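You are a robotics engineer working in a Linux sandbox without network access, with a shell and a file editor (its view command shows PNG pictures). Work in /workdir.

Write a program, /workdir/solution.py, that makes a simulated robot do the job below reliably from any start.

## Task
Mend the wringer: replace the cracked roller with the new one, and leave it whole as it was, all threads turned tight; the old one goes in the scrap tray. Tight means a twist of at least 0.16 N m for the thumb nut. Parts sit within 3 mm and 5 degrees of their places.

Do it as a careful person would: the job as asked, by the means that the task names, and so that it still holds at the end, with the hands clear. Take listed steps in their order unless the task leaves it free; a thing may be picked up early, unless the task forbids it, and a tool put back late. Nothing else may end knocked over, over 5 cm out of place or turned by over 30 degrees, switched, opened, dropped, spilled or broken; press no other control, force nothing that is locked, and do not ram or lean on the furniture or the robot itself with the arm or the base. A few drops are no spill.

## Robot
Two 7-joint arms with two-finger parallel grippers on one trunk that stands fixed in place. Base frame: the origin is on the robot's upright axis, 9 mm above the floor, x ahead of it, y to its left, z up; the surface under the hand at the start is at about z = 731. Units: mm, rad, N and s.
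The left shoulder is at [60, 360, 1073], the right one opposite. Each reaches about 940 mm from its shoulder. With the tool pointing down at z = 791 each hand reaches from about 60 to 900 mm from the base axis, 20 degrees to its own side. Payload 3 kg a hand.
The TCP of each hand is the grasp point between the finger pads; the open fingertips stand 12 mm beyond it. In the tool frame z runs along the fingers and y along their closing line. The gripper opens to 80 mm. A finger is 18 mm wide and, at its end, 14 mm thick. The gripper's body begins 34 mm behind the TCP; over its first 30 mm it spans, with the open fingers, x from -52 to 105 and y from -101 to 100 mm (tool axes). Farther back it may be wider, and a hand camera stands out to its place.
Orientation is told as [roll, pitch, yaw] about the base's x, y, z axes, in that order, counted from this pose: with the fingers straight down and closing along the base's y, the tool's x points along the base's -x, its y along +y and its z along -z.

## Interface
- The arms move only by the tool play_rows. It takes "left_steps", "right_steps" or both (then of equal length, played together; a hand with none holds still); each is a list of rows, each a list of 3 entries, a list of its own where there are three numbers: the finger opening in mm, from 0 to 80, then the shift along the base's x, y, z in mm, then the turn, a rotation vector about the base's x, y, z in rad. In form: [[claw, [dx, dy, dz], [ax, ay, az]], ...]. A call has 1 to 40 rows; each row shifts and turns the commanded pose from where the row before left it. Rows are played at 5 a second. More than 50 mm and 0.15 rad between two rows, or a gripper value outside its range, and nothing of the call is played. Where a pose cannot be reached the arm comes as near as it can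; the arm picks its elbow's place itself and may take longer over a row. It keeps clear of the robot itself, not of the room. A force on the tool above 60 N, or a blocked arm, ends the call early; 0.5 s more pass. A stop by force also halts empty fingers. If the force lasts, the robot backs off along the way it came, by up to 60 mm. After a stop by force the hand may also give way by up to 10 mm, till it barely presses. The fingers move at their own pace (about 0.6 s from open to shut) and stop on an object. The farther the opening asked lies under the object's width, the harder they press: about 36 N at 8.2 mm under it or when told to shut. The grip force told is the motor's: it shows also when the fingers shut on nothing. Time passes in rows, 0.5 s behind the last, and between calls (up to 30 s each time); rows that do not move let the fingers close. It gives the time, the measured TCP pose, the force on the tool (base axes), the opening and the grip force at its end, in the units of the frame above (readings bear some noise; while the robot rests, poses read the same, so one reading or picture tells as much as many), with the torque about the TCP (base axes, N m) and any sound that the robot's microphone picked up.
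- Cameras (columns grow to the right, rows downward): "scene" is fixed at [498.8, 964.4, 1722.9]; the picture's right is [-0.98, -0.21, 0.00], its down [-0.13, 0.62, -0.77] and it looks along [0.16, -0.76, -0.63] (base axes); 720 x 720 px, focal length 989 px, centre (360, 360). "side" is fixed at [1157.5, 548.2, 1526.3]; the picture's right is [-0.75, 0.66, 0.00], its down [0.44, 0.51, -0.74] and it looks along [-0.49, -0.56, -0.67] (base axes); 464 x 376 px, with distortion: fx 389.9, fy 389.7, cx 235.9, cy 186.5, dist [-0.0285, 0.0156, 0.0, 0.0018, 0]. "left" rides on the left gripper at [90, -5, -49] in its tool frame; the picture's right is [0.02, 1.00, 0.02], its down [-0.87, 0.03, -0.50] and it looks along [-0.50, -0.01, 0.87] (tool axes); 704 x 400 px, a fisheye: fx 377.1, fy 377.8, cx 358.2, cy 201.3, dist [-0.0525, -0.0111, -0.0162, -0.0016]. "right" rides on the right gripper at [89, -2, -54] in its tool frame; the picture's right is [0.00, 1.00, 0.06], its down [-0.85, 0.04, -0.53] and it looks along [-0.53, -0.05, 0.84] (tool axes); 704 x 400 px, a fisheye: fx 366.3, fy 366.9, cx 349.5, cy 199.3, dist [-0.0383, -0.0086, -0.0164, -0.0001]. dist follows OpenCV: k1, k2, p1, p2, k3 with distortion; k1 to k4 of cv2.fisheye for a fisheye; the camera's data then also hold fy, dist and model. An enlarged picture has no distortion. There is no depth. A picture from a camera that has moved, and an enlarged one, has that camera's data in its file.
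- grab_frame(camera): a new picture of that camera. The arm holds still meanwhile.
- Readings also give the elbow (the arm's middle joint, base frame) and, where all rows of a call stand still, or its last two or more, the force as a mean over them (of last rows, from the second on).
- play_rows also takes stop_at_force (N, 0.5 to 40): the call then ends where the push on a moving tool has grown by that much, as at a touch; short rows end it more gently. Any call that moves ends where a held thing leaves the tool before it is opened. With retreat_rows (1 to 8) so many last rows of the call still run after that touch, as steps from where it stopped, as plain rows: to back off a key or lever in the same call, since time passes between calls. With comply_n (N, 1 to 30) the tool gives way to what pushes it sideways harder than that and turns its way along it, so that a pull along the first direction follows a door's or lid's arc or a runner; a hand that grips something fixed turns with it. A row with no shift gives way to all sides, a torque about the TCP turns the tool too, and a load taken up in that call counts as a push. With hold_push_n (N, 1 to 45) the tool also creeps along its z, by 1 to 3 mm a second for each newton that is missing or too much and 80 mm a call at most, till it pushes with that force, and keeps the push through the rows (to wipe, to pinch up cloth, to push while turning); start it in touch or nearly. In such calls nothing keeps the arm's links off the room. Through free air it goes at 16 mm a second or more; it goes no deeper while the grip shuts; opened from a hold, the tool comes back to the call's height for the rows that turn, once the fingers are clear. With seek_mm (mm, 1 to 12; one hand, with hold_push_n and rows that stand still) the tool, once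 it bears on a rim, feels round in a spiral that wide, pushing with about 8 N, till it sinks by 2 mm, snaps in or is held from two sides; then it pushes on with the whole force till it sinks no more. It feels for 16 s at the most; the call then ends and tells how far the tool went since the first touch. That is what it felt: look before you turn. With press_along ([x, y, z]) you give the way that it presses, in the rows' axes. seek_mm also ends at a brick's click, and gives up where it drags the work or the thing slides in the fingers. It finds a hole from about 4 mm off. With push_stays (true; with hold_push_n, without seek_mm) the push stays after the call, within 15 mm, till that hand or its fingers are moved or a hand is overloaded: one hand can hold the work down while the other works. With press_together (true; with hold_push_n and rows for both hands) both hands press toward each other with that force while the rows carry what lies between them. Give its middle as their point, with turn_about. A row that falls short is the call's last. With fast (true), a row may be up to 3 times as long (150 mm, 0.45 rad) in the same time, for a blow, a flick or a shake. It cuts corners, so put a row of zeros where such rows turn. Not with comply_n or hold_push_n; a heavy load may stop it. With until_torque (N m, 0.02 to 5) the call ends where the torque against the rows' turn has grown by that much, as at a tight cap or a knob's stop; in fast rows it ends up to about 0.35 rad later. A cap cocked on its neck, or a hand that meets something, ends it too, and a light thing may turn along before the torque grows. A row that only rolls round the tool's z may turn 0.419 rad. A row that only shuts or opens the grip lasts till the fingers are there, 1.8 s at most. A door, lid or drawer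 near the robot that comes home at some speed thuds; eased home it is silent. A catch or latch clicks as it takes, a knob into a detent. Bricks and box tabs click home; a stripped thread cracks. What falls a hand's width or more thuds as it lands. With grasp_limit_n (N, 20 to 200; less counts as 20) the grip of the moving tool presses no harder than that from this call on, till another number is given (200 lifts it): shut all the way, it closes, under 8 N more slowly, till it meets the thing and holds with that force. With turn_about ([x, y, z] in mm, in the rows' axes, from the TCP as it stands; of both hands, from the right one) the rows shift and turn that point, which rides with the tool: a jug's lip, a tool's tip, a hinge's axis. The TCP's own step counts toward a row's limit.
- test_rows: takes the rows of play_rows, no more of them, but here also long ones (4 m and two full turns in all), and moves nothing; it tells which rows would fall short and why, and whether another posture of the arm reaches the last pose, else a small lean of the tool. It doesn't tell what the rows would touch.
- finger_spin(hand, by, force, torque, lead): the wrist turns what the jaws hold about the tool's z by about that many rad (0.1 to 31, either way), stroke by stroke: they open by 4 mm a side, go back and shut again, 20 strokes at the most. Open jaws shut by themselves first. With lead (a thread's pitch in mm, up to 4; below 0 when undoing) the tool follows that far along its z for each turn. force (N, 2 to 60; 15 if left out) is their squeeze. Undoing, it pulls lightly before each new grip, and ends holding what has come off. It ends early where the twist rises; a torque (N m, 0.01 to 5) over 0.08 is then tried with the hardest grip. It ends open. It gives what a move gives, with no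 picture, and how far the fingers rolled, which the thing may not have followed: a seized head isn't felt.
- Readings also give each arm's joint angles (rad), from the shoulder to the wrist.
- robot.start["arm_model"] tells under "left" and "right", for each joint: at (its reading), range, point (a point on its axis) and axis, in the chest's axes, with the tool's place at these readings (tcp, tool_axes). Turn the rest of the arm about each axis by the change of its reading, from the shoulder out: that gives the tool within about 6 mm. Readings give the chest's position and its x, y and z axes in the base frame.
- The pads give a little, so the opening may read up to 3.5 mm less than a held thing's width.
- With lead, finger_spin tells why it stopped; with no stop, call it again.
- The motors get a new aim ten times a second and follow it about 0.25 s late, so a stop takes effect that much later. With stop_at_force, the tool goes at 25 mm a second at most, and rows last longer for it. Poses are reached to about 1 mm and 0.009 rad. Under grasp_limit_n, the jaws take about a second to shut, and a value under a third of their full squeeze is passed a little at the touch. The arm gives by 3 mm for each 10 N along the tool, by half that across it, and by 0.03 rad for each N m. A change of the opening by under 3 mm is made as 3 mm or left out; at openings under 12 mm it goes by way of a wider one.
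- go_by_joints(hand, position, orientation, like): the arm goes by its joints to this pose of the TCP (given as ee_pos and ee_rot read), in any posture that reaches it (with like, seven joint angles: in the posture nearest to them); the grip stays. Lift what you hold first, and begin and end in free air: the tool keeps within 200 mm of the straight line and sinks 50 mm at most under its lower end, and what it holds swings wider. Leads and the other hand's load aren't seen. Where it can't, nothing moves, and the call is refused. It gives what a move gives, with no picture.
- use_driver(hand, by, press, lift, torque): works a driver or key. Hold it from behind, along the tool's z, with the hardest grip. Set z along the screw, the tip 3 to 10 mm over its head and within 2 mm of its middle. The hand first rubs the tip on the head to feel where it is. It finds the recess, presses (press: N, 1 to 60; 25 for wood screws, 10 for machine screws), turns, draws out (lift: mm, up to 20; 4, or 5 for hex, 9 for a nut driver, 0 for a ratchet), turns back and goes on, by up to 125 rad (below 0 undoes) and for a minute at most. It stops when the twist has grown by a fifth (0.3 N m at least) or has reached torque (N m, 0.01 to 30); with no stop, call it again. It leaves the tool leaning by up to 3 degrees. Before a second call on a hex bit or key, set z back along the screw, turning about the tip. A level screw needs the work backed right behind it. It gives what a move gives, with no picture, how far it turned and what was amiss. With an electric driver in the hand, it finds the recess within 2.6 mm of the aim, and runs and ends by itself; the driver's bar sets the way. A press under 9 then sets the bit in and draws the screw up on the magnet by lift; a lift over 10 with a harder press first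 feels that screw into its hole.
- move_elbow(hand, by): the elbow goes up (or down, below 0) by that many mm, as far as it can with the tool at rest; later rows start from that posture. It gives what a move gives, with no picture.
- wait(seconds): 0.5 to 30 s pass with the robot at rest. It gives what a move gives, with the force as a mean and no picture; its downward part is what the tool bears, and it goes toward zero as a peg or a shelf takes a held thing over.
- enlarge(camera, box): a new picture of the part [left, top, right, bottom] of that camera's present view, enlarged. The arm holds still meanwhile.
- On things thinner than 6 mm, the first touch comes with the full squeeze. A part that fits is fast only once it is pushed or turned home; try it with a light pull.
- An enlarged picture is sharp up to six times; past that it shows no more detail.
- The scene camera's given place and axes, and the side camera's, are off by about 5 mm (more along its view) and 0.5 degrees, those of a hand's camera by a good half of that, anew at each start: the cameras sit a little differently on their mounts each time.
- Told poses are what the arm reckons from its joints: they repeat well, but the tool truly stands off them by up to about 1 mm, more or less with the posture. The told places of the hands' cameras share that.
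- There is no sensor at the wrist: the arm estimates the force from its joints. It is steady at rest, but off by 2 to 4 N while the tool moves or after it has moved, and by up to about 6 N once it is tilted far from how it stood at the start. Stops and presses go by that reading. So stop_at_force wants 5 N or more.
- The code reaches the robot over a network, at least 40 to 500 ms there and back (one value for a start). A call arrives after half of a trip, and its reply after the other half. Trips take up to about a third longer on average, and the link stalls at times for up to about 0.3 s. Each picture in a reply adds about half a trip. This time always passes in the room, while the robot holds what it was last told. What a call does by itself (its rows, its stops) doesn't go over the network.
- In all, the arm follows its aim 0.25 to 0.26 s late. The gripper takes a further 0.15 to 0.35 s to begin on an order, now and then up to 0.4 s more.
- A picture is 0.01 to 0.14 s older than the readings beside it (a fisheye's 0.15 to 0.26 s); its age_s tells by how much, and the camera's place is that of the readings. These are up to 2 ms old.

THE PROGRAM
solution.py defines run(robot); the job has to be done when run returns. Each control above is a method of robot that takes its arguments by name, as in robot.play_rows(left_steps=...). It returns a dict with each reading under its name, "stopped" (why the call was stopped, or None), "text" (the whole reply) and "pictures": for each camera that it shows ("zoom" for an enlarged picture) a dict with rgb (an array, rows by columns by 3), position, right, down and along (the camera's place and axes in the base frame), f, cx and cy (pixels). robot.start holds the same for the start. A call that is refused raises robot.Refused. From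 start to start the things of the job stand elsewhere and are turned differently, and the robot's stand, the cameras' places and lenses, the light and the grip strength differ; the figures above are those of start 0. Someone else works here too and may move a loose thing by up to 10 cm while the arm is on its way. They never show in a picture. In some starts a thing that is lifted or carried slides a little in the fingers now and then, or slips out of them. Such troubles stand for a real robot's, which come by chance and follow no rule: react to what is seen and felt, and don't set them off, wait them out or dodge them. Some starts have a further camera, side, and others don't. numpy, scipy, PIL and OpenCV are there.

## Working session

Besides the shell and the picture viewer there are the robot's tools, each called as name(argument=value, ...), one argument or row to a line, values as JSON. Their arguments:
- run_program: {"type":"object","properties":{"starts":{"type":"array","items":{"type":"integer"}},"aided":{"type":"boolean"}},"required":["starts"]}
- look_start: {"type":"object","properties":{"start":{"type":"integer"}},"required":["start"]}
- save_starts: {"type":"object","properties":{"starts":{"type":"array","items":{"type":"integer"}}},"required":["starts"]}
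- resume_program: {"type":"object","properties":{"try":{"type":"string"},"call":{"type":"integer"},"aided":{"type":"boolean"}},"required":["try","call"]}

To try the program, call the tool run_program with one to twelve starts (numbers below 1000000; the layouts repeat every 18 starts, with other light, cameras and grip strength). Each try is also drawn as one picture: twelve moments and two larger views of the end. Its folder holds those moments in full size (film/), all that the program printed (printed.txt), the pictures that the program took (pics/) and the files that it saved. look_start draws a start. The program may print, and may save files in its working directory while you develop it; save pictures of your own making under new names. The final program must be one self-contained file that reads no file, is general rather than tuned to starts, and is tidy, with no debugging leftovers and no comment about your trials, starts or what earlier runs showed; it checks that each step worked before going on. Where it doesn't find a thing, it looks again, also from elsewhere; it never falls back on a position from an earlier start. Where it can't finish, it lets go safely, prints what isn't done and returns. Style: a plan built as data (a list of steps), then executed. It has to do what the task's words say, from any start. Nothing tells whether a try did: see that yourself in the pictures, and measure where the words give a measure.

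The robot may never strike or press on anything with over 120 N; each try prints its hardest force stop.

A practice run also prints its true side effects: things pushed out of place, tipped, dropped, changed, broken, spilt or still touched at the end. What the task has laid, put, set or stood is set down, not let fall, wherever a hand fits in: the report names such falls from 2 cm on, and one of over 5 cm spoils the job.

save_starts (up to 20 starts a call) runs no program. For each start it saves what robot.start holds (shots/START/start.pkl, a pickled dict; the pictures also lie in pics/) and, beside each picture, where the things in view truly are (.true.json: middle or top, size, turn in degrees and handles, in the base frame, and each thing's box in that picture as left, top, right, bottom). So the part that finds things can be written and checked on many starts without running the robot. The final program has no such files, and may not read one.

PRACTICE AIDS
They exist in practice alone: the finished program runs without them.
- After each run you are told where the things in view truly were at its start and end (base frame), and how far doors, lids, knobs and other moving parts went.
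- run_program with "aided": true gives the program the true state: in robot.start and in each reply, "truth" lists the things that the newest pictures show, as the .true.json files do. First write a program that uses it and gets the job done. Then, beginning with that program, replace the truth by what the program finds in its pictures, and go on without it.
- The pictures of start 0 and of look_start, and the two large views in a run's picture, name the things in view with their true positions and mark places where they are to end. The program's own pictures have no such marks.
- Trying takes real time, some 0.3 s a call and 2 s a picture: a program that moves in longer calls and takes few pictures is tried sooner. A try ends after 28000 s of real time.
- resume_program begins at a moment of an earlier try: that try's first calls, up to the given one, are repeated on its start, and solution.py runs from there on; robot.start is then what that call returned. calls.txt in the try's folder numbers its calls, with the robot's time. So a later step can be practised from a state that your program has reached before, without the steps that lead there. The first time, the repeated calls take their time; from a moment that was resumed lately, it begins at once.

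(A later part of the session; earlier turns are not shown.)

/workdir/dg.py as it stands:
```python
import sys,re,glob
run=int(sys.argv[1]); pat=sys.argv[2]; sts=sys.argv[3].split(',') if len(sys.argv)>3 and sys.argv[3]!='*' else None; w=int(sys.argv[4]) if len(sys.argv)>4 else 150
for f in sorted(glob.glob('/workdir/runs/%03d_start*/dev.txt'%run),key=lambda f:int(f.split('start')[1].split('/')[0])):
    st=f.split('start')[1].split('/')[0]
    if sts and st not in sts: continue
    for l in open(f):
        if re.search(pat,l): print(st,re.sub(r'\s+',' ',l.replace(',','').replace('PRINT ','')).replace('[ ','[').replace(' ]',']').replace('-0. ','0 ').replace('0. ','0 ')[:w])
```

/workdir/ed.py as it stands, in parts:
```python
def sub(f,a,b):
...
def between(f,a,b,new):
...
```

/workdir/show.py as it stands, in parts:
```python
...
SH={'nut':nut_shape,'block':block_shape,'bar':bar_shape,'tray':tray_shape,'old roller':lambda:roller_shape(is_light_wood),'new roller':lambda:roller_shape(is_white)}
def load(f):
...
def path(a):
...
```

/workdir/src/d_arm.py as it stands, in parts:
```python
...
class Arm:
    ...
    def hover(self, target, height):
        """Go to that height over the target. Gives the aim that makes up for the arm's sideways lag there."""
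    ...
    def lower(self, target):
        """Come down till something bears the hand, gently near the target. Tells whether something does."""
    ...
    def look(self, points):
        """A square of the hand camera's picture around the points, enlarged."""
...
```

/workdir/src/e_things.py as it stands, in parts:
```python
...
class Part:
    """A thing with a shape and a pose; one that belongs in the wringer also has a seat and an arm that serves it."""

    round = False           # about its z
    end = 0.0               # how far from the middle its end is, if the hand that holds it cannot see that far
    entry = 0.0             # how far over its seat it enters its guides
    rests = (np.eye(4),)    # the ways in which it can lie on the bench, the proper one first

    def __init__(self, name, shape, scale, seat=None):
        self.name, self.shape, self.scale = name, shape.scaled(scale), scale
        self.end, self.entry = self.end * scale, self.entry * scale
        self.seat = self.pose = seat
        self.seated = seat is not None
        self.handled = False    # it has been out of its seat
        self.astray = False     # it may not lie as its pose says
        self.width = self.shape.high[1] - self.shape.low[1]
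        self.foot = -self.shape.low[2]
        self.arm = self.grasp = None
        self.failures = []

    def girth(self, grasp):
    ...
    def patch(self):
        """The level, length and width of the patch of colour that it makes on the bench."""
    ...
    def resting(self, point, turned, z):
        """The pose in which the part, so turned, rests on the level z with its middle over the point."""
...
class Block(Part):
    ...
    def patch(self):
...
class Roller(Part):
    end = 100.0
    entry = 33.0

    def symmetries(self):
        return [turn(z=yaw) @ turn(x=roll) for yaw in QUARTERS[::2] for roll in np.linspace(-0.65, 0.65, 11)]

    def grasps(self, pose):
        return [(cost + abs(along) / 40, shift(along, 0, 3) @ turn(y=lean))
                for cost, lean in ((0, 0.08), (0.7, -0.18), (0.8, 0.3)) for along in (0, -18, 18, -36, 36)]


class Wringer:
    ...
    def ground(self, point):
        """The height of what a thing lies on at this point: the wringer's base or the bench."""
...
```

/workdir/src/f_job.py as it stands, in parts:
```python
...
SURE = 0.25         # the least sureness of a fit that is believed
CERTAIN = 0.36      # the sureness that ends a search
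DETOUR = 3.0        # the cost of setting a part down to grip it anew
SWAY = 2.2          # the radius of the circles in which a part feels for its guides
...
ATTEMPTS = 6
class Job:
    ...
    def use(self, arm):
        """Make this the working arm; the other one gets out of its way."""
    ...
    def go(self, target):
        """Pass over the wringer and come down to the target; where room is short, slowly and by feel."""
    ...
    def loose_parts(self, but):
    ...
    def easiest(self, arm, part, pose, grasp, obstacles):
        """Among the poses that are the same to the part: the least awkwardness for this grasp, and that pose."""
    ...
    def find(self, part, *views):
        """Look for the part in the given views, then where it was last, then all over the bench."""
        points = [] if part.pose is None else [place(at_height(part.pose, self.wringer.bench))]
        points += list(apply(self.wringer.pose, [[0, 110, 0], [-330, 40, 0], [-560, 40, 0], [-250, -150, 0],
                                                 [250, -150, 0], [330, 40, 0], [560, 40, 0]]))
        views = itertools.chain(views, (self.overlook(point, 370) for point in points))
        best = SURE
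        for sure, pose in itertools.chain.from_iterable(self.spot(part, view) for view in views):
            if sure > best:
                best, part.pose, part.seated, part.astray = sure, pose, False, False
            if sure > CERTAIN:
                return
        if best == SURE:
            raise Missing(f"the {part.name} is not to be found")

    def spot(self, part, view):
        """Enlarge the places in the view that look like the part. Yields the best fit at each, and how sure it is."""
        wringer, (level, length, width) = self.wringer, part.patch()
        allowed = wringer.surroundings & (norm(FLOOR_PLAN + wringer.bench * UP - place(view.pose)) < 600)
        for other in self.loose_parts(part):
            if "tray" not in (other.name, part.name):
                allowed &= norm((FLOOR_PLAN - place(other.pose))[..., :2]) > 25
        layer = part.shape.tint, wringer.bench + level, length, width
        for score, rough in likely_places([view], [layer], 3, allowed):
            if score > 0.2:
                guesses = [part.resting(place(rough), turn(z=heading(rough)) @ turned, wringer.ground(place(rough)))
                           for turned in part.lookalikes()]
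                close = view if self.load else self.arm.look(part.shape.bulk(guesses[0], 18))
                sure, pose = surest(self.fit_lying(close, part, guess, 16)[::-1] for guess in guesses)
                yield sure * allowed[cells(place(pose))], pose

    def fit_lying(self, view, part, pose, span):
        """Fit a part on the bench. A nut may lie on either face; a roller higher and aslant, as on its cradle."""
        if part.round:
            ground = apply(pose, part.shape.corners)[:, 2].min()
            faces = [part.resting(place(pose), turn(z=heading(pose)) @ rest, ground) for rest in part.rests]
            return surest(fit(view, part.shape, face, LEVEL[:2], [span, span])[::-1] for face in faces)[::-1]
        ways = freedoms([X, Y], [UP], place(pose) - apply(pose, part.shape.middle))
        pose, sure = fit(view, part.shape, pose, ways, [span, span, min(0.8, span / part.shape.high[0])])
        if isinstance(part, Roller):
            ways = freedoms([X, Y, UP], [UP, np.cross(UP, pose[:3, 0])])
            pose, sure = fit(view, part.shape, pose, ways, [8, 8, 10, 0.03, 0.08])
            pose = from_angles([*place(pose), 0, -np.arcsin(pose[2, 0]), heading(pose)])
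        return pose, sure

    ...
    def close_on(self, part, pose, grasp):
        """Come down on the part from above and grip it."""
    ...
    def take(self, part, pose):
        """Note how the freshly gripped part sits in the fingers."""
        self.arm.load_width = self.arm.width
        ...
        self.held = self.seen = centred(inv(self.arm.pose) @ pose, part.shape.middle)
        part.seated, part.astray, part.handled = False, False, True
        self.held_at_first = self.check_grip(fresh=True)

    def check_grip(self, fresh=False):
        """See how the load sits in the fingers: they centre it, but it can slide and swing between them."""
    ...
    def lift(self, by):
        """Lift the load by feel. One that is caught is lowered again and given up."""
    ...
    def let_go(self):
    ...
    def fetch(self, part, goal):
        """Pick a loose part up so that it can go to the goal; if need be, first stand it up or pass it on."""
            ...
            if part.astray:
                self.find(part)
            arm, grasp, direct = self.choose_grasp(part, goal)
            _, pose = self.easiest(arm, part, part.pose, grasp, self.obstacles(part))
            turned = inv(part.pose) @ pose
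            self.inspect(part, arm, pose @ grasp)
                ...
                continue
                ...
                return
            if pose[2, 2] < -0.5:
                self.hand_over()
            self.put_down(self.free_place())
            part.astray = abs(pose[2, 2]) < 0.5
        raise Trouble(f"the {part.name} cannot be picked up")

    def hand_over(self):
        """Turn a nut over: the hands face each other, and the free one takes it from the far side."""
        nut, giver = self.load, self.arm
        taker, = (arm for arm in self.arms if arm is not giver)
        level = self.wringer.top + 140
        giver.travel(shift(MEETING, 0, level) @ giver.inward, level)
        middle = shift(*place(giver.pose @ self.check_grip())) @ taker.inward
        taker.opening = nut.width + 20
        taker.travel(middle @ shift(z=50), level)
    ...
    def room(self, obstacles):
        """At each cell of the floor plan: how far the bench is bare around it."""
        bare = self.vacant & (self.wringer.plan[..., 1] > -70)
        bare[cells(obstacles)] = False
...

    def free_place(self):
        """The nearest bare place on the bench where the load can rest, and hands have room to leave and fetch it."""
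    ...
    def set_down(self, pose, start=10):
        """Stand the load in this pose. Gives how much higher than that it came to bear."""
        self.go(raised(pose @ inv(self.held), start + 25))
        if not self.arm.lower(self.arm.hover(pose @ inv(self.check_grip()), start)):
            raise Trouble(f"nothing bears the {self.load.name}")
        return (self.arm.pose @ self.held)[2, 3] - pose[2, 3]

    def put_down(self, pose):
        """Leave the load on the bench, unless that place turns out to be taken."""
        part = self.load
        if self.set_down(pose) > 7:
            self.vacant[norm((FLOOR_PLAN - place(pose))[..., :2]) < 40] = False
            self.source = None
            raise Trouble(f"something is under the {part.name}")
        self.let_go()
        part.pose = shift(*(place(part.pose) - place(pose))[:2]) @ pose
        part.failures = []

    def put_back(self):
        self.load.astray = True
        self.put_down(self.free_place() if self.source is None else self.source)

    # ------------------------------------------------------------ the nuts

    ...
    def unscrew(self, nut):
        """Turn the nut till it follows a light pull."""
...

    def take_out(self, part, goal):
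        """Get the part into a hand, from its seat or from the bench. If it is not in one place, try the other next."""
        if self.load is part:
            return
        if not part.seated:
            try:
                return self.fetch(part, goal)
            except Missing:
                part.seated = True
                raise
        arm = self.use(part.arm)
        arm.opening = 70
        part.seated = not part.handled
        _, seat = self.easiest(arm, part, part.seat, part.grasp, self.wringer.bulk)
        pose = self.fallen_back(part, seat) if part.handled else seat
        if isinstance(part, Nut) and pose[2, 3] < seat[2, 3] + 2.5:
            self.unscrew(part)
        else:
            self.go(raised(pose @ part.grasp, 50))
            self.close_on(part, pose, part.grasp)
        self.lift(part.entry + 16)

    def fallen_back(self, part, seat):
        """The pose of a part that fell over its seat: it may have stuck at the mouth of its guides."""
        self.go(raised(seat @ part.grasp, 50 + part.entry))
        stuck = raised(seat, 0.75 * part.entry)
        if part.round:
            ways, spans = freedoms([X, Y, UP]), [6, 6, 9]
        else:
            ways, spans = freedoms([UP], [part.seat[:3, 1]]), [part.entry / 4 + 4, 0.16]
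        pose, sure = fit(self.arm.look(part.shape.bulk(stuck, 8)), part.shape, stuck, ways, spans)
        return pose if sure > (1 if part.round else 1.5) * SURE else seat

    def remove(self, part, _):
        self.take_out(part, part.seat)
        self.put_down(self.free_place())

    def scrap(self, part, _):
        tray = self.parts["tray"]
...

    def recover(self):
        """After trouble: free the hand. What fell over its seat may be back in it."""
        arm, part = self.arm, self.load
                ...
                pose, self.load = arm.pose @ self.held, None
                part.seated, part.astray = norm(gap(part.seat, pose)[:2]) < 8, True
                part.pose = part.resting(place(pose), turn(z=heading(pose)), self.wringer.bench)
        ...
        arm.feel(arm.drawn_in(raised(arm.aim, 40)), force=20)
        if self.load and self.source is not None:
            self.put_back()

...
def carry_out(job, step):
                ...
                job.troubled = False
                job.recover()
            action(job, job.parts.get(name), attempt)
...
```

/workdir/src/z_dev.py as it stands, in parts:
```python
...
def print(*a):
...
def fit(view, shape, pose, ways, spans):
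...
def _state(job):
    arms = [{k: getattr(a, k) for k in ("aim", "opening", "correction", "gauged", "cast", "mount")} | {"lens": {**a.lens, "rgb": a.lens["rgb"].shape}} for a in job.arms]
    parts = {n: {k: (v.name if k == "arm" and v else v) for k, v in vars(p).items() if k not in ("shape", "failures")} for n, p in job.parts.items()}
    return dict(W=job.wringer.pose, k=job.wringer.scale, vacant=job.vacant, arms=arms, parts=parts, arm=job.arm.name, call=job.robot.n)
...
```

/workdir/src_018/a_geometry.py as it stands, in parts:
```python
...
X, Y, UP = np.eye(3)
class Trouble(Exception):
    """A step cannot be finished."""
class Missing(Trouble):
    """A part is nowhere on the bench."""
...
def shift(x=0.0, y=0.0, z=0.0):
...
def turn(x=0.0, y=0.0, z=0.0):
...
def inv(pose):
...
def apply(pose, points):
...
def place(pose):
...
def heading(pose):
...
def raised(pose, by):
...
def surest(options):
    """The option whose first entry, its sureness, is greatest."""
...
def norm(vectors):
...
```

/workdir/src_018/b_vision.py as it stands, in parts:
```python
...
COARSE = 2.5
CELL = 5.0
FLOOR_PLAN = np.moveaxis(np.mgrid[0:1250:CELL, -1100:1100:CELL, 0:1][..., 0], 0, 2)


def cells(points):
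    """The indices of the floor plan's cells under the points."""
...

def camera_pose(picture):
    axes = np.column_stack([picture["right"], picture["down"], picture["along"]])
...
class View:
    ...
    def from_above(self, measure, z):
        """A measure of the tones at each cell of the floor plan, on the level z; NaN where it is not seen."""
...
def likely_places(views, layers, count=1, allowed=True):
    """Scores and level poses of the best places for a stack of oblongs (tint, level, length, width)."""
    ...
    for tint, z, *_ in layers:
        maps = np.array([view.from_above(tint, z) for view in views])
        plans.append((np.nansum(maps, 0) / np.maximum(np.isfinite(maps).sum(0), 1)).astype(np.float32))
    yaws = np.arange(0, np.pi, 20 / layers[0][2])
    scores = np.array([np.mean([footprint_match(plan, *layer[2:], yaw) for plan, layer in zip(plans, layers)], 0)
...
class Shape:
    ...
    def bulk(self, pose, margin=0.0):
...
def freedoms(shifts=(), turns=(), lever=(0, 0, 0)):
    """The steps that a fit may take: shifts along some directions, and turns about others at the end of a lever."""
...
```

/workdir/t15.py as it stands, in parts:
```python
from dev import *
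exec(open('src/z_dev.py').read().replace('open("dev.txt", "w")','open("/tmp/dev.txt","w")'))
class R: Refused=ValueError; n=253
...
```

```bash
cd /workdir && python dg.py 22 "DROP|FOUND" 7,8 120 | awk '{k=$1 $2 $3 $4 $6; if(!(k in s)){s[k]=1; print}}' | head -24; python dg.py 22 "DROP" 4,9,10,14,11 100
```

```text
7 FOUND new roller True [209. 127. 26.] up 1.0 truth ([209.0 126.0 26.0] 1) 
7 DROP left nut [281.08 -19.92 194.69] 
7 FOUND left nut True [281. -18. 6.] up 1.0 truth ([281.0 -19.0 7.0] 0) ([-151.0 -0.0 190.0] 0) 
7 DROP right nut [-64.39 104.29 241.69] 
7 FOUND right nut True [-73. 94. 6.] up 1.0 truth ([281.0 -21.0 7.0] 0) ([-74.0 96.0 7.0] 0) 
7 DROP right nut [-73.38 95.11 242.09] 
7 FOUND right nut True [-71. 93. 6.] up 1.0 truth ([281.0 -21.0 7.0] 0) ([-72.0 95.0 7.0] 0) 
7 DROP right block [-156.65 3.75 270.29] 
7 FOUND right block True [-151. 154. 14.] up 0.0 truth ([119.0 -2.0 145.0] 0) ([-120.0 1.0 147.0] 4) 
7 FOUND right block True [258. 170 24.] up 1.0 truth ([119.0 -2.0 145.0] 0) ([-120.0 1.0 147.0] 4) 
7 FOUND right block True [-150 154. 14.] up 0.0 truth ([119.0 -2.0 145.0] 0) ([-120.0 1.0 147.0] 4) 
7 FOUND right block True [239. 179. 24.] up 1.0 truth ([119.0 -2.0 145.0] 0) ([-120.0 1.0 147.0] 4) 
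7 FOUND right block True [259. 170 24.] up 1.0 truth ([119.0 -2.0 145.0] 0) ([-120.0 1.0 147.0] 4) 
7 FOUND right block True [238. 179. 24.] up 1.0 truth ([119.0 -2.0 145.0] 0) ([-120.0 1.0 147.0] 4) 
8 FOUND new roller True [334. 153. 25.] up 1.0 truth ([333.0 154.0 26.0] 1) 
8 DROP right block [3.73 167.56 82.19] 
8 FOUND right block True [5. 136. 14.] up 0.0 truth ([117.0 1.0 143.0] 3) ([3.0 139.0 14.0] 90) 
8 DROP right block [4.32 138.65 215.59] 
8 FOUND right block True [46. 159. 14.] up 0.0 truth ([117.0 1.0 143.0] 3) ([45.0 162.0 14.0] 90) 
8 FOUND right block True [-27. 172. 14.] up 0.0 truth ([117.0 1.0 143.0] 3) ([-28.0 174.0 14.0] 90) 
8 FOUND right block True [1. 105. 24.] up 1.0 truth ([117.0 1.0 143.0] 3) ([-0.0 107.0 24.0] 0) 
8 DROP left block [131.48 71.89 266.59] 
8 FOUND left block True [-558. -4. 14.] up 0.0 truth ([118.0 1.0 143.0] 1) ([-1.0 116.0 24.0] 0) 
8 FOUND left block True [-559. -3. 14.] up 0.0 truth ([118.0 1.0 143.0] 1) ([-1.0 116.0 24.0] 0) 
4 DROP left nut [293.72 1.85 137.09] 
4 DROP right nut [-96.73 61.37 239.19] 
9 DROP left nut [149.87 -0.15 233.56] 
9 DROP right nut [-134.64 19.12 240.26] 
10 DROP left nut [77.76 122.95 186.66] 
10 DROP right nut [-122.38 31.6 231.86] 
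11 DROP right nut [-99.56 57.14 230.17] 
11 DROP old roller [0.37 -1.08 157.57] 
11 DROP old roller [-118.21 58.85 244.17] 
14 DROP left block [244.14 -4.66 187.82] 
14 DROP right nut [-150.18 0.39 233.22] 
```

```bash
cd /workdir && python dg.py 22 "FIT (73|74) " 5 170; grep -A4 "^FIT 73 " runs/022_start5/dev.txt | cut -c1-150 | tail -4; grep "FIT.*fit_lying.*block" runs/022_start7/dev.txt | awk '{split($6,a,"="); if(a[2]>0.25) print $2, a[2]}' | head -8 | tr '\n' ';'; echo; grep "FIT.*fit_lying left block" runs/022_start8/dev.txt | awk '{split($6,a,"="); if(a[2]>0.25) print $2, a[2]}' | head -5 | tr '\n' ';'; python show.py 4 330 22:5:73,74,75,78
```

```text
5 FIT 73 fit_lying left block q=0.67 d=[1.08 0 -2.74] [0 -0.49 -0.] at [617.99 355.19 747.01] err [-1.04 0.36 0.01] tilt 90 yaw -90.0/89 0.4s 
5 FIT 74 check_grip left block q=0.78 d=[0.97 2.62 3.9] [0 0 -0.] at [621.91 356.72 749.62] err [12.88 1.91 2.62] tilt 90 yaw -89.0/89 0.4s 
 c267 t490.5 l 2 _play2 [618.8, 355.7, 790.6] [0.004, -0.522, 3.127] F [-0.1, 1.3, 0.4] Tz 0.05 w 42.1 0.1 J [ 0.2  0.7 -0.2  1.7  0.1  1.2 -3.2]
 c268 t493.1 l 10 _play2 [618.5, 355.8, 750.4] [0.004, -0.522, 3.127] F [0.5, 1.5, 0.7] Tz 0.2 w 42.1 0.1 J [ 0.1  0.8 -0.2  1.7  0.1  1.2 -3.2]
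 c269 t495.0 l 2 _play2 [618.6, 355.8, 750.7] [0.004, -0.522, 3.127] F [1.0, 1.7, 0.6] Tz 0.19 w 25.7 48.7 J [ 0.1  0.8 -0.2  1.7  0.1  1.2 -3.2]
FIT 74 check_grip left block q=0.78 d=[0.97 2.62 3.9 ] [ 0. -0. -0.] at [621.91 356.72 749.62] err [12.88  1.91  2.62] tilt 90 yaw -89.0/89 0.4s
72 0.29;74 0.28;168 0.26;169 0.28;170 0.27;171 0.29;172 0.35;174 0.30;
93 0.26;95 0.26;97 0.28;104 0.30;148 0.28;
```

View /workdir/v/a.jpg

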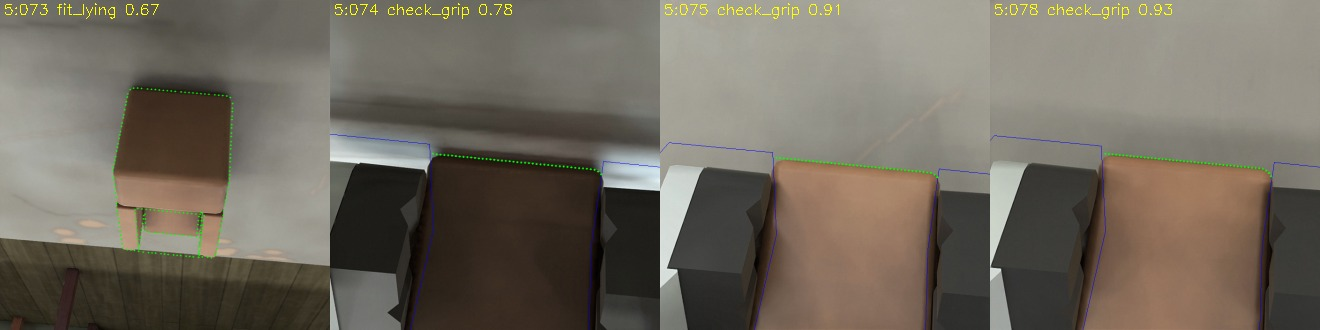

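```bash
cd /workdir && python dg.py 22 "DROP|FOUND|SET_DOWN|FREE.*left block|check_grip left block|check_grip old|STEP (scrap|install r)" 1 140 | tail -n +9 | cut -c3- | head -48
```

```text
SET_DOWN right block -1.3 
FIT 40 check_grip left block q=0.54 d=[0.21 -0.74 0.41] [0 0 0.] at [777.01 71.56 904.24] err [0.12 0.56 0.45] tilt 2 yaw -90.0/89 0.4s 
FREE_PLACE left block [765. 315. 783.95 0 0 1.56] 
FIT 41 check_grip left block q=0.66 d=[-0.5 0.27 -0.69] [0 1.55 -0.] at [766.29 314.44 817.44] err [0.31 -1.04 -0.34] tilt 2 yaw -91.0/89 0.
DROP left block [361.03 14.51 58.12] 
SET_DOWN left block 10.0 
FREE_PLACE left block [665. 345. 783.95 0 0 1.55] 
FIT 42 check_grip left block q=0.22 d=[0.81 -0.61 -8.52] [0 1.74 -0.] at [665.72 346.15 809.81] err [0.67 -0.25 1.03] tilt 4 yaw -91.0/89 0.
SET_DOWN left block 9.8 
FREE_PLACE left block [785. 415. 783.95 0 0 1.55] 
FIT 43 check_grip left block q=0.23 d=[0.02 -0.47 -9.14] [0 1.39 -0.] at [786.5 414.47 809.1] err [0.48 0.16 0.31] tilt 4 yaw -91.0/89 0.5s 
SET_DOWN left block 9.8 
FREE_PLACE left block [685. 445. 783.95 0 0 1.55] 
FIT 44 check_grip left block q=0.23 d=[0.06 -0.38 -9.24] [0 1.38 -0.] at [685.31 445.7 809.39] err [0.29 -0.69 -0.39] tilt 4 yaw -91.0/89 0.
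SET_DOWN left block 9.7 
FREE_PLACE left block [765. 505. 783.95 0 0 1.56] 
FIT 45 check_grip left block q=0.27 d=[0.1 -0.41 -9.36] [0 1.23 -0.] at [766.93 504.21 809.48] err [-0.01 -0.16 -0.31] tilt 4 yaw -91.0/89 0
SET_DOWN left block 0.6 
STEP scrap old roller call 248 t 473.6 
FIT 46 check_grip old roller q=0.83 d=[0 0.15 -0.83] [0 0 0.51] at [775.93 -47.05 857.55] err [-0.07 -0.05 -1.45] tilt 8 yaw -91.0/90 0.4s 
DROP old roller [-78.09 42.46 247.62] 
FOUND old roller False [-77. 41. 20.] up 1.0 truth ([-8.0 0.0 134.0] 34) 
FIT 96 check_grip old roller q=0.71 d=[0 -0.6 -0.42] [0 0 -0.55] at [776.69 -47.13 874.41] err [0.69 7.87 -3.59] tilt 34 yaw -90.0/89 0.4s 
DROP old roller [-0.24 0.06 177.42] 
FIT 98 check_grip old roller q=0.67 d=[0 -0.59 -0.5] [0 0 -0.18] at [776.9 -47.14 874.34] err [0.9 8.86 -3.66] tilt 35 yaw -90.0/89 0.4s 
FIT 101 check_grip old roller q=0.58 d=[0.02 0.16 0.63] [0 -0.18 0.] at [628.76 -343.31 830.99] err [0.76 9.69 -2.01] tilt 42 yaw -94.0/85 0
SET_DOWN old roller 10.2 
FIT 106 check_grip old roller q=0.62 d=[-0.03 0.2 0.24] [0 0.65 -0.] at [630.02 -325.54 830.61] err [1.02 9.46 -1.39] tilt 42 yaw -95.0/84 0
SET_DOWN old roller -2.2 
FIT 114 check_grip left block q=0.81 d=[0.21 0.09 -0.63] [0 0 0.] at [768.92 505.37 783.32] err [-0.08 -0.63 -0.47] tilt 0 yaw -91.0/89 0.4s
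FIT 115 check_grip left block q=0.83 d=[-0.08 -0.05 0.14] [0 0.51 0.] at [777.67 71.09 948.76] err [0.66 -1.05 -0.03] tilt 0 yaw -91.0/89 0.
FIT 116 check_grip left block q=0.82 d=[0.31 -0.02 0.55] [0 -0.01 -0.] at [777.64 72.18 903.57] err [0.64 0.18 -0.22] tilt 0 yaw -90.0/90 0.
STEP install right block call 407 t 771.5 
DROP right block [-120.24 -0.48 263.12] 
FOUND right block True [-549. 29. 14.] up 0.0 truth ([119.0 1.0 144.0] 0) ([-76.0 111.0 14.0] 90) 
FOUND right block True [-77. 112. 14.] up 0.0 truth ([119.0 1.0 144.0] 0) ([-76.0 111.0 14.0] 90) 
```

```bash
cd /workdir && sed -n '/STEP scrap/,/STEP install new/p' runs/022_start14/dev.txt | sed -E 's/ J \[.*\]//; s/Tz [-0-9.]+//; s/ +/ /g; s/,//g' | cut -c1-150 | grep -v "fit_lying tray q=0.[01]" | tail -n +6 | head -30
```

```text
 c194 t478.8 r 14 _play2 [786.8 -17.3 861.7] [-0.259 0.079 1.592] F [-1.0 1.1 -1.2] w 55.5 0.0
 c195 t481.1 r 2 _play2 [786.8 -17.5 862.0] [-0.259 0.079 1.592] F [-1.2 1.0 -1.3] w 38.5 46.1
FIT 24 check_grip old roller q=0.92 d=[-0. 0.26 0.44] [ 0. -0. 0.16] at [787.06 -17.47 860.02] err [0.06 0.53 0.02] tilt 9 yaw -88.0/93 0.3s
 c197 t485.3 r 10 _play2 [786.7 -17.4 910.1] [-0.257 0.079 1.592] F [0.3 -0.5 -7.1] w 38.5 45.8
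 c198 t488.4 r 10 _play2 [653.9 -295.1 1004.4] [-0.717 0.005 1.594] F [0.0 2.5 -8.1] w 38.5 45.3
FIT 25 fit_lying tray q=0.43 d=[4.41 1.52 0. ] [0. 0. 0.86] at [ 653.17 -260.71 746.28] 0.4s
 c201 t495.4 r 14 _play2 [652.4 -260.7 833.8] [0.002 0.089 1.661] F [-0.1 -0.7 -5.3] w 38.5 45.8
FIT 26 check_grip old roller q=0.95 d=[-0. -0.27 -0.42] [-0. 0.05 -0. ] at [ 652.21 -260.6 831.11] err [0.21 0.4 0.11] tilt 6 yaw -85.0/95 0.3s
 c204 t499.5 r 3 _play2 [652.1 -260.4 808.7] [0.002 0.089 1.661] F [0.0 -1.2 -5.7] w 38.5 45.8
 c205 t502.9 r 21 _play2 [653.5 -261.3 781.0] [0.0 0.066 1.655] F [0.7 -0.1 -5.6] w 38.5 46.1 stopped in row 12 (right hand): the force on the tool ch
SET_DOWN old roller 9.7
PRINT scrap old roller: the roller did not come down on the tray's floor
 c207 t507.4 r 9 _play2 [653.0 -261.1 820.2] [0.003 0.077 1.655] F [0.3 1.2 -5.9] w 38.5 45.7
 c208 t511.3 r 11 _play2 [652.6 -260.5 1004.9] [-0.719 0.007 1.644] F [-0.8 3.7 -8.2] w 38.5 45.9
FIT 27 fit_lying tray q=0.33 d=[-0.41 1.24 0. ] [0. 0. 0.46] at [ 653.79 -255.49 746.28] 0.4s
 c211 t517.6 r 8 _play2 [677.7 -21.2 1005.3] [-0.715 0.007 1.634] F [-0.1 2.0 -6.3] w 38.5 45.8
 c214 t523.3 r 10 _play2 [761.1 -349.3 1005.0] [-0.723 0.004 1.627] F [0.2 3.3 -8.3] w 38.5 46.0
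FIT 30 fit_lying tray q=0.91 d=[ 0. -2.34 0. ] [0. 0. 0.27] at [ 657.34 -294.84 746.28] 0.4s
 c217 t530.4 r 14 _play2 [657.1 -294.4 834.4] [-0.004 0.094 1.641] F [-1.2 -0.5 -4.8] w 38.5 46.1
FIT 31 check_grip old roller q=0.95 d=[ 0.63 -0.3 -0.44] [ 0. -0.67 -0. ] at [ 656.91 -293.99 831.97] err [-0.09 1.01 -0.03] tilt 6 yaw -86.0/94 0.3s
 c220 t534.6 r 3 _play2 [656.7 -294.3 809.7] [-0.004 0.094 1.641] F [-1.6 -0.5 -5.1] w 38.5 45.6
 c221 t539.2 r 21 _play2 [657.6 -295.8 772.4] [0.007 0.093 1.647] F [-0.7 0.0 -3.4] w 38.5 45.8 stopped in row 18 (right hand): the force on the tool 
SET_DOWN old roller 1.3
 c223 t542.5 r 2 _play2 [657.7 -294.9 772.4] [0.003 0.08 1.647] F [-1.2 -0.7 -0.6] w 53.5 0.1
 c224 t543.9 r 2 _play2 [657.2 -295.5 818.0] [0.001 0.08 1.647] F [0.0 -1.6 -0.5] w 53.5 0.1
 c225 t548.3 r 17 _play2 [563.6 -304.2 1020.0] [-0.002 -0.016 0.11] F [-0.1 -0.2 -1.2] w 79.5 0.1
 c227 t551.1 r 1 _play2 [565.1 -304.0 1019.8] [0.0 0.003 0.103] F [-1.4 0.6 -1.3] w 79.5 0.0
FIT 32 fit_lying tray q=0.91 d=[0.07 4.29 0. ] [0. 0. 1.14] at [ 655.72 -295.23 746.28] 0.3s
STEP install new roller call 230 t 552.5
```

```bash
cd /workdir && grep -n "fit_lying right block" runs/022_start1/dev.txt | tail -3 | cut -c1-160; grep -B3 -m1 "met something over" runs/022_start1/dev.txt | cut -c1-130; grep "CHOOSE_GRASP right block" runs/022_start1/dev.txt | tail -5;  python show.py 4 330 22:14:25,27 22:1:42,45,96,99,101,118
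```

```text
604:FIT 254 fit_lying right block q=0.85 d=[ 0.    0.53 -1.29] [ 0.09  0.   -0.  ] at [ 651.47 -126.79  758.29] err [ 1.55 -0.12  0.29] tilt 90 yaw 17.0/-163 0.
614:FIT 255 fit_lying right block q=0.76 d=[-0.   -0.41  1.58] [-0.1  0.   0. ] at [ 649.84 -126.86  758.29] err [-0.09 -0.17  0.29] tilt 90 yaw 17.0/-163 0.4s
623:FIT 256 fit_lying right block q=0.85 d=[ 0.    0.22 -1.58] [ 0.12  0.   -0.  ] at [ 651.41 -126.6   758.29] err [1.5  0.05 0.29] tilt 90 yaw 17.0/-163 0.4s
FIT 253 fit_lying right block q=0.77 d=[-0.   -0.82 -1.66] [-0.24  0.    0.  ] at [ 650.08 -126.66  758.29] err [0.16 0.03 0.29] t
 c464 t915.0 r 1 _play2 [649.8, -126.5, 801.1] [0.0, 0.002, 0.297] F [0.1, -0.3, 0.5] Tz 0.09 w 43.8 0.0 J [-0.2  0.8  0.6  1.8 -0
 c465 t917.8 r 10 _play2 [650.3, -125.7, 769.2] [0.0, 0.002, 0.299] F [0.4, -1.4, 0.9] Tz 0.04 w 43.8 0.1 J [-0.2  0.8  0.6  1.8 -
PRINT install right block: the fingers met something over the right block
CHOOSE_GRASP right block right [-4.5   0.    1.5  -1.57  0.    2.72] False
CHOOSE_GRASP right block right [-4.5   0.    0.   -2.22  0.    2.22] False
CHOOSE_GRASP right block left [-4.5   0.    0.   -2.22  0.    2.22] False
CHOOSE_GRASP right block right [-4.5   0.    0.   -2.22  0.    2.22] False
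CHOOSE_GRASP right block left [-4.5   0.    0.   -2.22  0.    2.22] False
```

View /workdir/v/a.jpg

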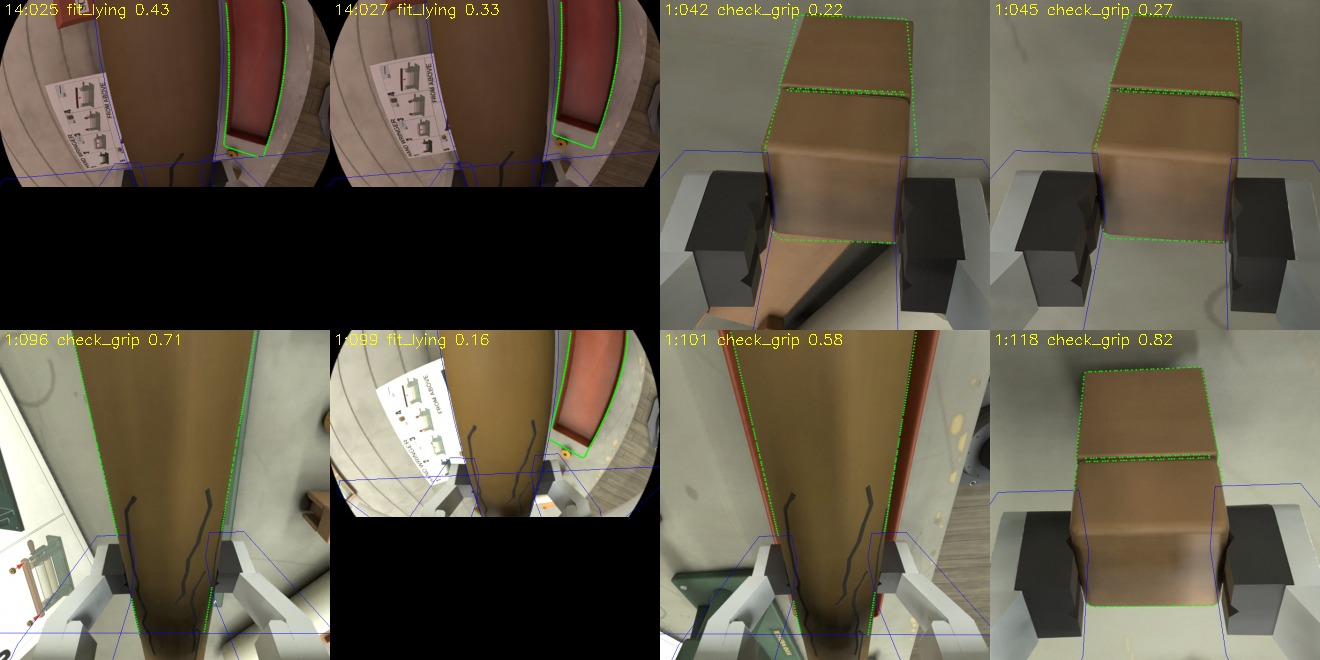

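```bash
cd /workdir && python - <<'E'
import re,glob
for name in ('tray','new roller'):
    out=[]
    for f in sorted(glob.glob('runs/01[78]_*/dev.txt')+glob.glob('runs/022_*/dev.txt')):
        t=open(f).read(); 
        if 'STEP survey' not in t: continue
        t=t.split('STEP survey')[1].split('STEP')[0]
        q=[float(x) for x in re.findall(r'fit_lying %s q=([0-9.]+)'%name,t)]
        out.append(q[-1] if len(q)<3 else q)
    print(name,out)
E
grep -n "FOUND old roller" runs/022_start11/dev.txt runs/018_start12/dev.txt | cut -c1-140 | head -4; grep "fit_lying old" runs/022_start11/dev.txt | head -4 | cut -c1-150;  grep "fit_lying old" runs/018_start12/dev.txt | head -4 | cut -c1-150; python show.py 4 330 22:11:33,35 18:12:$(grep "fit_lying old" runs/018_start12/dev.txt | head -3 | awk 'NR%2==1{printf "%s,", $2}' | sed 's/,$//')
```

```text
tray [0.91, 0.91, 0.95, 0.9, 0.91, 0.91, 0.89, 0.91, 0.9, 0.91, 0.9, 0.91, 0.92, 0.91, 0.9, 0.94, 0.91, 0.91, 0.91, 0.91, 0.91, 0.91, 0.91, 0.91, 0.91, 0.87, 0.91, 0.91, 0.91, 0.91]
new roller [0.37, 0.55, 0.47, 0.42, [0.32, 0.34, 0.03, 0.02, 0.13, 0.1, 0.36, 0.44], 0.49, 0.48, 0.57, 0.52, 0.44, 0.44, 0.45, 0.39, 0.47, 0.45, 0.57, 0.48, 0.6, 0.6, 0.51, 0.53, 0.52, 0.48, 0.42, 0.42, 0.42, 0.47, 0.52, 0.51, 0.52]
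runs/022_start11/dev.txt:298:FOUND old roller False [-118.   57.   19.] up 1.0 truth ([-56.0, 55.0, 76.0], 97)
runs/022_start11/dev.txt:371:FOUND old roller False [-118.   57.   19.] up 1.0 truth ([-56.0, 55.0, 76.0], 97)
FIT 32 fit_lying old roller q=0.12 d=[-13.61  -3.53   0.  ] [0.  0.  0.2] at [607.5  101.17 752.06] err [-101.5   263.17  -56.94] tilt 97 yaw -28.0/86
FIT 33 fit_lying old roller q=0.08 d=[ 5.72  3.79 -7.82] [-0.    0.72 -0.17] at [604.13 107.15 744.24] err [-104.87  269.15  -64.76] tilt 97 yaw -28.0
FIT 34 fit_lying old roller q=0.27 d=[16.54  2.41  0.  ] [0.   0.   1.58] at [ 733.37 -131.69  760.48] err [ 24.37  30.31 -48.52] tilt 97 yaw -28.0/17
FIT 35 fit_lying old roller q=0.17 d=[6.29 6.45 9.59] [ 0.   -2.26  1.06] at [ 726.97 -138.04  770.07] err [ 17.97  23.96 -38.93] tilt 97 yaw -28.0/-1Traceback (most recent call last):
  File "/workdir/show.py", line 10, in <module>
    fs=[f for a in sys.argv[3:] for f in path(a)]; D=[load(f) for f in fs]
                                         ~~~~^^^
  File "/workdir/show.py", line 8, in path
    r,st,n=a.split(':'); return ['/workdir/runs/%03d_start%s/fit%03d.pkl'%(int(r),st,int(k)) for k in n.split(',')]
                                                                                     ~~~^^^
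ValueError: invalid literal for int() with base 10: ''
```

View /workdir/v/a.jpg

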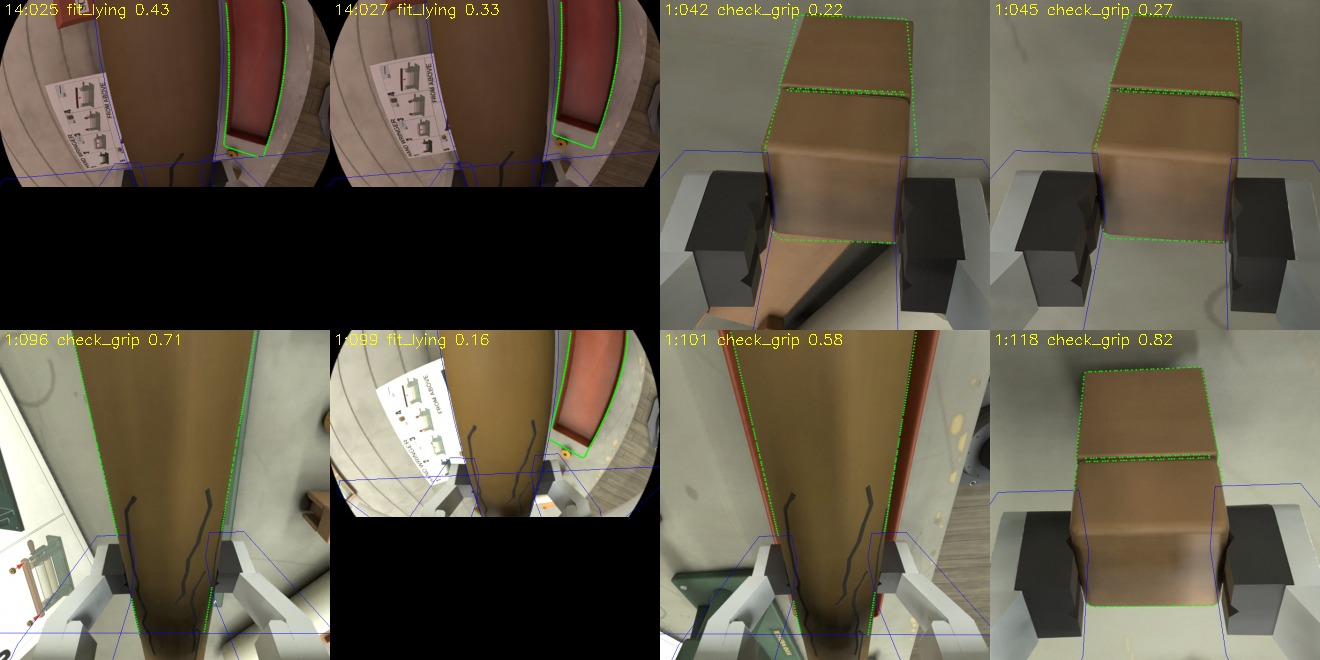

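```bash
cd /workdir && grep -A4 -m1 "DROP.*roller" runs/018_start12/dev.txt | cut -c1-60 | head -1; grep "fit_lying new" runs/018_start12/dev.txt | sed -n '5,8p' | cut -c1-160; python show.py 4 300 22:11:35 18:12:$(grep "fit_lying new" runs/018_start12/dev.txt | sed -n '2p;6p;8p' | awk '{printf "%s,", $2}' | sed 's/,$//')
```

```text
DROP new roller [  0.71   1.16 189.69]
FIT 43 fit_lying new roller q=0.20 d=[-7.11 -2.22  0.  ] [ 0.    0.   -2.91] at [706.93  13.21 756.69] err [ 11.93  -7.79 -29.31] tilt 158 yaw -126.0/45 0.6s
FIT 44 fit_lying new roller q=0.16 d=[0.02 1.02 2.24] [ 0.    1.21 -0.54] at [706.22  13.95 758.92] err [ 11.22  -7.05 -27.08] tilt 158 yaw -126.0/45 1.4s
FIT 45 fit_lying new roller q=0.09 d=[12.97  5.79  0.  ] [0.   0.   0.15] at [827.75  -7.78 765.22] err [132.75 -28.78 -20.78] tilt 158 yaw -126.0/97 0.6s
FIT 46 fit_lying new roller q=0.09 d=[-0.31  3.46  4.34] [ 0.    1.22 -0.98] at [824.36  -8.5  769.56] err [129.36 -29.5  -16.44] tilt 158 yaw -126.0/96 1.5s
```

View /workdir/v/a.jpg

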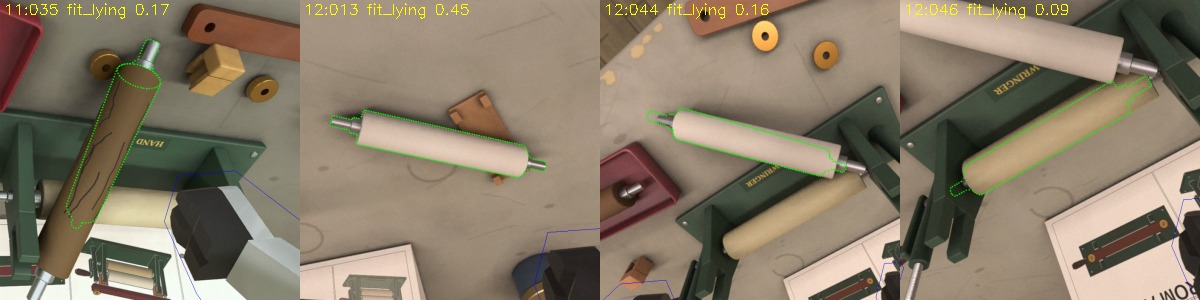

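```bash
cd /workdir && cp -r src src_022 && python - <<'E'
from ed import *
sub('b_vision.py','''        maps = np.array([view.from_above(tint, z) for view in views])
        plans.append((np.nansum(maps, 0) / np.maximum(np.isfinite(maps).sum(0), 1)).astype(np.float32))
''','''        maps = np.ma.masked_invalid([view.from_above(tint, z) for view in views])
        plans.append(maps.mean(0).filled(UNSEEN).astype(np.float32))
''')
sub('b_vision.py','CELL = 5.0\n','CELL = 5.0\nUNSEEN = 0.2        # how likely a cell that is out of view has the colour sought\n')
sub('b_vision.py','''def camera_pose(picture):''','''def distances(points, bare=True):
    """At each cell of the floor plan: how far it is from the points, and from the cells that are not bare."""
    free = np.ones(FLOOR_PLAN.shape[:2], np.uint8) * bare
    free[cells(points)] = 0
    return CELL * cv2.distanceTransform(free, cv2.DIST_L2, 5).clip(0, 1000)


def camera_pose(picture):''')
sub('e_things.py','''    rests = (np.eye(4),)    #''','''    certain = 0.5           # the sureness of a fit that ends a search for it
    rests = (np.eye(4),)    #''')
sub('e_things.py','''        self.failures = []
''','''        self.failures = []      # arms and grasps that did not get it
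        self.tried = []         # points of the doubtful places where it has been sought
''')
sub('e_things.py','''    entry = 33.0
''','''    entry = 33.0
    certain = 0.36

    def lookalikes(self):
        return [turn(y=0.16 * steps) for steps in (0, -1, 1, -2, 2, -3, 3, -4, 4)]
''')
sub('f_job.py','CERTAIN = 0.36      # the sureness that ends a search\n','')
between('f_job.py','        best = SURE\n','    def fit_lying','''        best = SURE
        for sure, pose in itertools.chain.from_iterable(self.spot(part, view) for view in views):
            if sure > best:
                best, part.pose = sure, pose
            if sure > part.certain:
                break
        part.tried = [*part.tried, *part.shape.bulk(part.pose)] if SURE < best < part.certain else []
        if best == SURE:
            raise Missing(f"the {part.name} is not to be found")
        part.astray = False

    def spot(self, part, view):
        """Enlarge the places in the view that look like the part. Yields good fits there, and how sure they are."""
        wringer, (level, length, width) = self.wringer, part.patch()
        taken = [other.shape.bulk(other.pose) for other in self.loose_parts(part)
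                 if "tray" not in (other.name, part.name)]
        allowed = (wringer.surroundings & (norm(FLOOR_PLAN + wringer.bench * UP - place(view.pose)) < 600)
                   & (distances(np.vstack([0 * X, *taken, *part.tried * part.astray])) > 8))
        for score, rough in likely_places([view], [(part.shape.tint, wringer.bench + level, length, width)], 3, allowed):
            if score < 0.22:
                return
            point = place(raised(rough, wringer.bench + level))
            sight = place(view.pose) - point
            guesses = [part.resting(point, turn(z=heading(rough)) @ turned, wringer.ground(point))
                       for turned in part.lookalikes()]
            guesses = [shift(*sight[:2] / sight[2] * (apply(guess, part.shape.middle) - point)[2]) @ guess
                       for guess in guesses]
            close = view if self.load else self.arm.look(part.shape.bulk(guesses[0], 18))
            # A roller that fits as it lies flat need not be tried leaning.
            for group in (guesses[:1], guesses[1:]) if isinstance(part, Roller) else [guesses]:
                sure, pose = surest(self.fit_lying(close, part, guess, 16)[::-1] for guess in group)
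                yield sure * allowed[cells(place(pose))], pose

''')
between('f_job.py','        bare = self.vacant & (self','    def free_place','''        return distances(obstacles, self.vacant & (self.wringer.plan[..., 1] > -70))

''')
between('f_job.py','        if not self.arm.lower(self.arm.hover','    # ------------------------------------------------------------ the nuts','''        self.arm.lower(self.arm.hover(pose @ inv(self.check_grip()), start))
        return (self.arm.pose @ self.held)[2, 3] - pose[2, 3]

    def put_down(self, pose):
        """Leave the load on the bench; elsewhere, if that place turns out to be taken."""
        part, early = self.load, self.set_down(pose)
        if early > 7:
            self.vacant[norm((FLOOR_PLAN - place(pose))[..., :2]) < 40] = False
            pose, self.source = self.free_place(), None
            early = self.set_down(pose)
        self.let_go()
        part.pose = shift(*(place(part.pose) - place(pose))[:2]) @ pose
        part.astray |= abs(early) > 7
        part.failures = []

    def put_back(self):
        self.load.astray = True
        self.put_down(self.free_place() if self.source is None else self.source)

''')
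sub('f_job.py','''            if pose[2, 2] < -0.5:
                self.hand_over()
            self.put_down(self.free_place())
            part.astray = abs(pose[2, 2]) < 0.5
        raise Trouble(f"the {part.name} cannot be picked up")
''','''            if pose[2, 2] < -0.5:
                self.hand_over()
            part.astray = abs(pose[2, 2]) < 0.5
            self.put_down(self.free_place())
        raise Trouble(f"the {part.name} cannot be picked up")

    def make_room(self, part):
        """Move the nuts and blocks away that leave no room for the fingers beside the part."""
        near = distances(part.shape.bulk(part.pose))
        for other in self.loose_parts(part):
            if isinstance(other, (Nut, Block)) and near[cells(other.shape.bulk(other.pose))].min() < 25:
                part.failures = []
                self.remove(other, 0)
''')
sub('f_job.py','''                self.find(part)
            arm, grasp, direct''','''                self.find(part)
            if len(part.failures) > 1:
                self.make_room(part)
            arm, grasp, direct''')
sub('f_job.py','''        part.seated, part.astray, part.handled = False, False, True
''','''        part.seated, part.astray, part.handled, part.tried = False, False, True, []
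''')
between('f_job.py','    def take_out(self','    def remove(self','''    def take_out(self, part, goal):
        """Get the part into a hand, from its seat or from the bench. Seen in neither, it is felt for in its seat."""
        if self.load is part:
            return
        if self.load:
            self.put_back()
        there, pose = self.look_in_seat(part) if part.seated else (False, None)
        part.seated = not part.handled
        if not there:
            try:
                return self.fetch(part, goal)
            except Missing:
                _, pose = self.look_in_seat(part)
        if isinstance(part, Nut) and pose[2, 3] < part.seat[2, 3] + 2.5:
            self.unscrew(part)
        else:
            self.go(raised(pose @ part.grasp, 50))
            self.close_on(part, pose, part.grasp)
        self.lift(part.entry + 16)

    def look_in_seat(self, part):
        """Whether the part is in its seat, and its pose; one that fell back may have stuck higher in its guides."""
        arm = self.use(part.arm)
        arm.opening = 70
        _, seat = self.easiest(arm, part, part.seat, part.grasp, self.wringer.bulk)
        if not part.handled:
            return True, seat
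        self.go(raised(seat @ part.grasp, 50 + part.entry))
        view = arm.look(part.shape.bulk(raised(seat, part.entry / 2), 8 + part.entry / 2))
        if part.round:
            ways, spans = freedoms([X, Y, UP]), [6, 6, 9]
        else:
            ways, spans = freedoms([UP], [part.seat[:3, 1]]), [part.entry / 4 + 4, 0.16]
        sure, pose = surest(fit(view, part.shape, raised(seat, share * part.entry), ways, spans)[::-1]
                            for share in (0, 0.75))
        return sure > SURE, pose if sure > 1.5 * SURE else seat

''')
sub('f_job.py','''        """After trouble: free the hand. What fell over its seat may be back in it."""''','''        """After trouble: free the hand. What fell near its seat may be back in it."""''')
sub('f_job.py','def recover(self):','def recover(self, attempt):')
sub('f_job.py','job.recover()','job.recover(attempt)')
sub('f_job.py','[:2]) < 8, True','[:2]) < 140, True')
sub('f_job.py','        if self.load and self.source is not None:\n','        if self.load and (self.source is not None or attempt == ATTEMPTS // 2):\n')
sub('z_dev.py','("shape", "failures")','("shape", "failures", "tried")')
E
cat > t10.py <<'E'
from show import *
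import time
for a in sys.argv[1:]:
    d=load(path(a)[0]); part=Roller(d['name'],SH[d['name']](),d['scale']); v=d['view']; g0=d['pose']; ground=g0[2,3]-part.foot; point=place(g0); sight=place(v.pose)-point
    T=d['truth'][0]['centre'] if d['truth'] else 0; out=[]; t=time.time()
    for turned in part.lookalikes():
        g=part.resting(point,turn(z=heading(g0))@turned,ground); g=shift(*sight[:2]/sight[2]*(place(g)-point)[2])@g
        p,q=Job.fit_lying(None,v,part,g,16); out.append((round(q,2),round(-p[2,0],2),(place(p)-T).round().tolist()))
    print(a,'%.0fs'%(time.time()-t),sorted(out)[::-1][:4])
E
python t10.py 22:11:34 18:12:43 18:12:12 18:12:45
```

```text
22:11:34 21s [(0.25, np.float64(0.31), [17.0, 10.0, -18.0]), (0.16, np.float64(-0.04), [19.0, 25.0, -40.0]), (0.14, np.float64(0.17), [19.0, 15.0, -34.0]), (0.14, np.float64(-0.15), [16.0, 29.0, -46.0])]
18:12:43 23s [(0.49, np.float64(-0.34), [-1.0, -0.0, 2.0]), (0.16, np.float64(0.02), [11.0, -7.0, -27.0]), (0.16, np.float64(-0.22), [7.0, -0.0, -10.0]), (0.14, np.float64(0.1), [19.0, 5.0, -22.0])]
18:12:12 23s [(0.45, np.float64(-0.03), [-0.0, 2.0, -0.0]), (0.14, np.float64(0.27), [-18.0, 2.0, 23.0]), (0.14, np.float64(0.12), [-10.0, 4.0, 14.0]), (0.08, np.float64(-0.28), [-17.0, 3.0, 22.0])]
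18:12:45 24s [(0.11, np.float64(0.14), [119.0, -17.0, -5.0]), (0.09, np.float64(-0.0), [125.0, -30.0, -11.0]), (0.06, np.float64(0.28), [104.0, -35.0, 13.0]), (0.05, np.float64(0.47), [95.0, -45.0, 24.0])]
```

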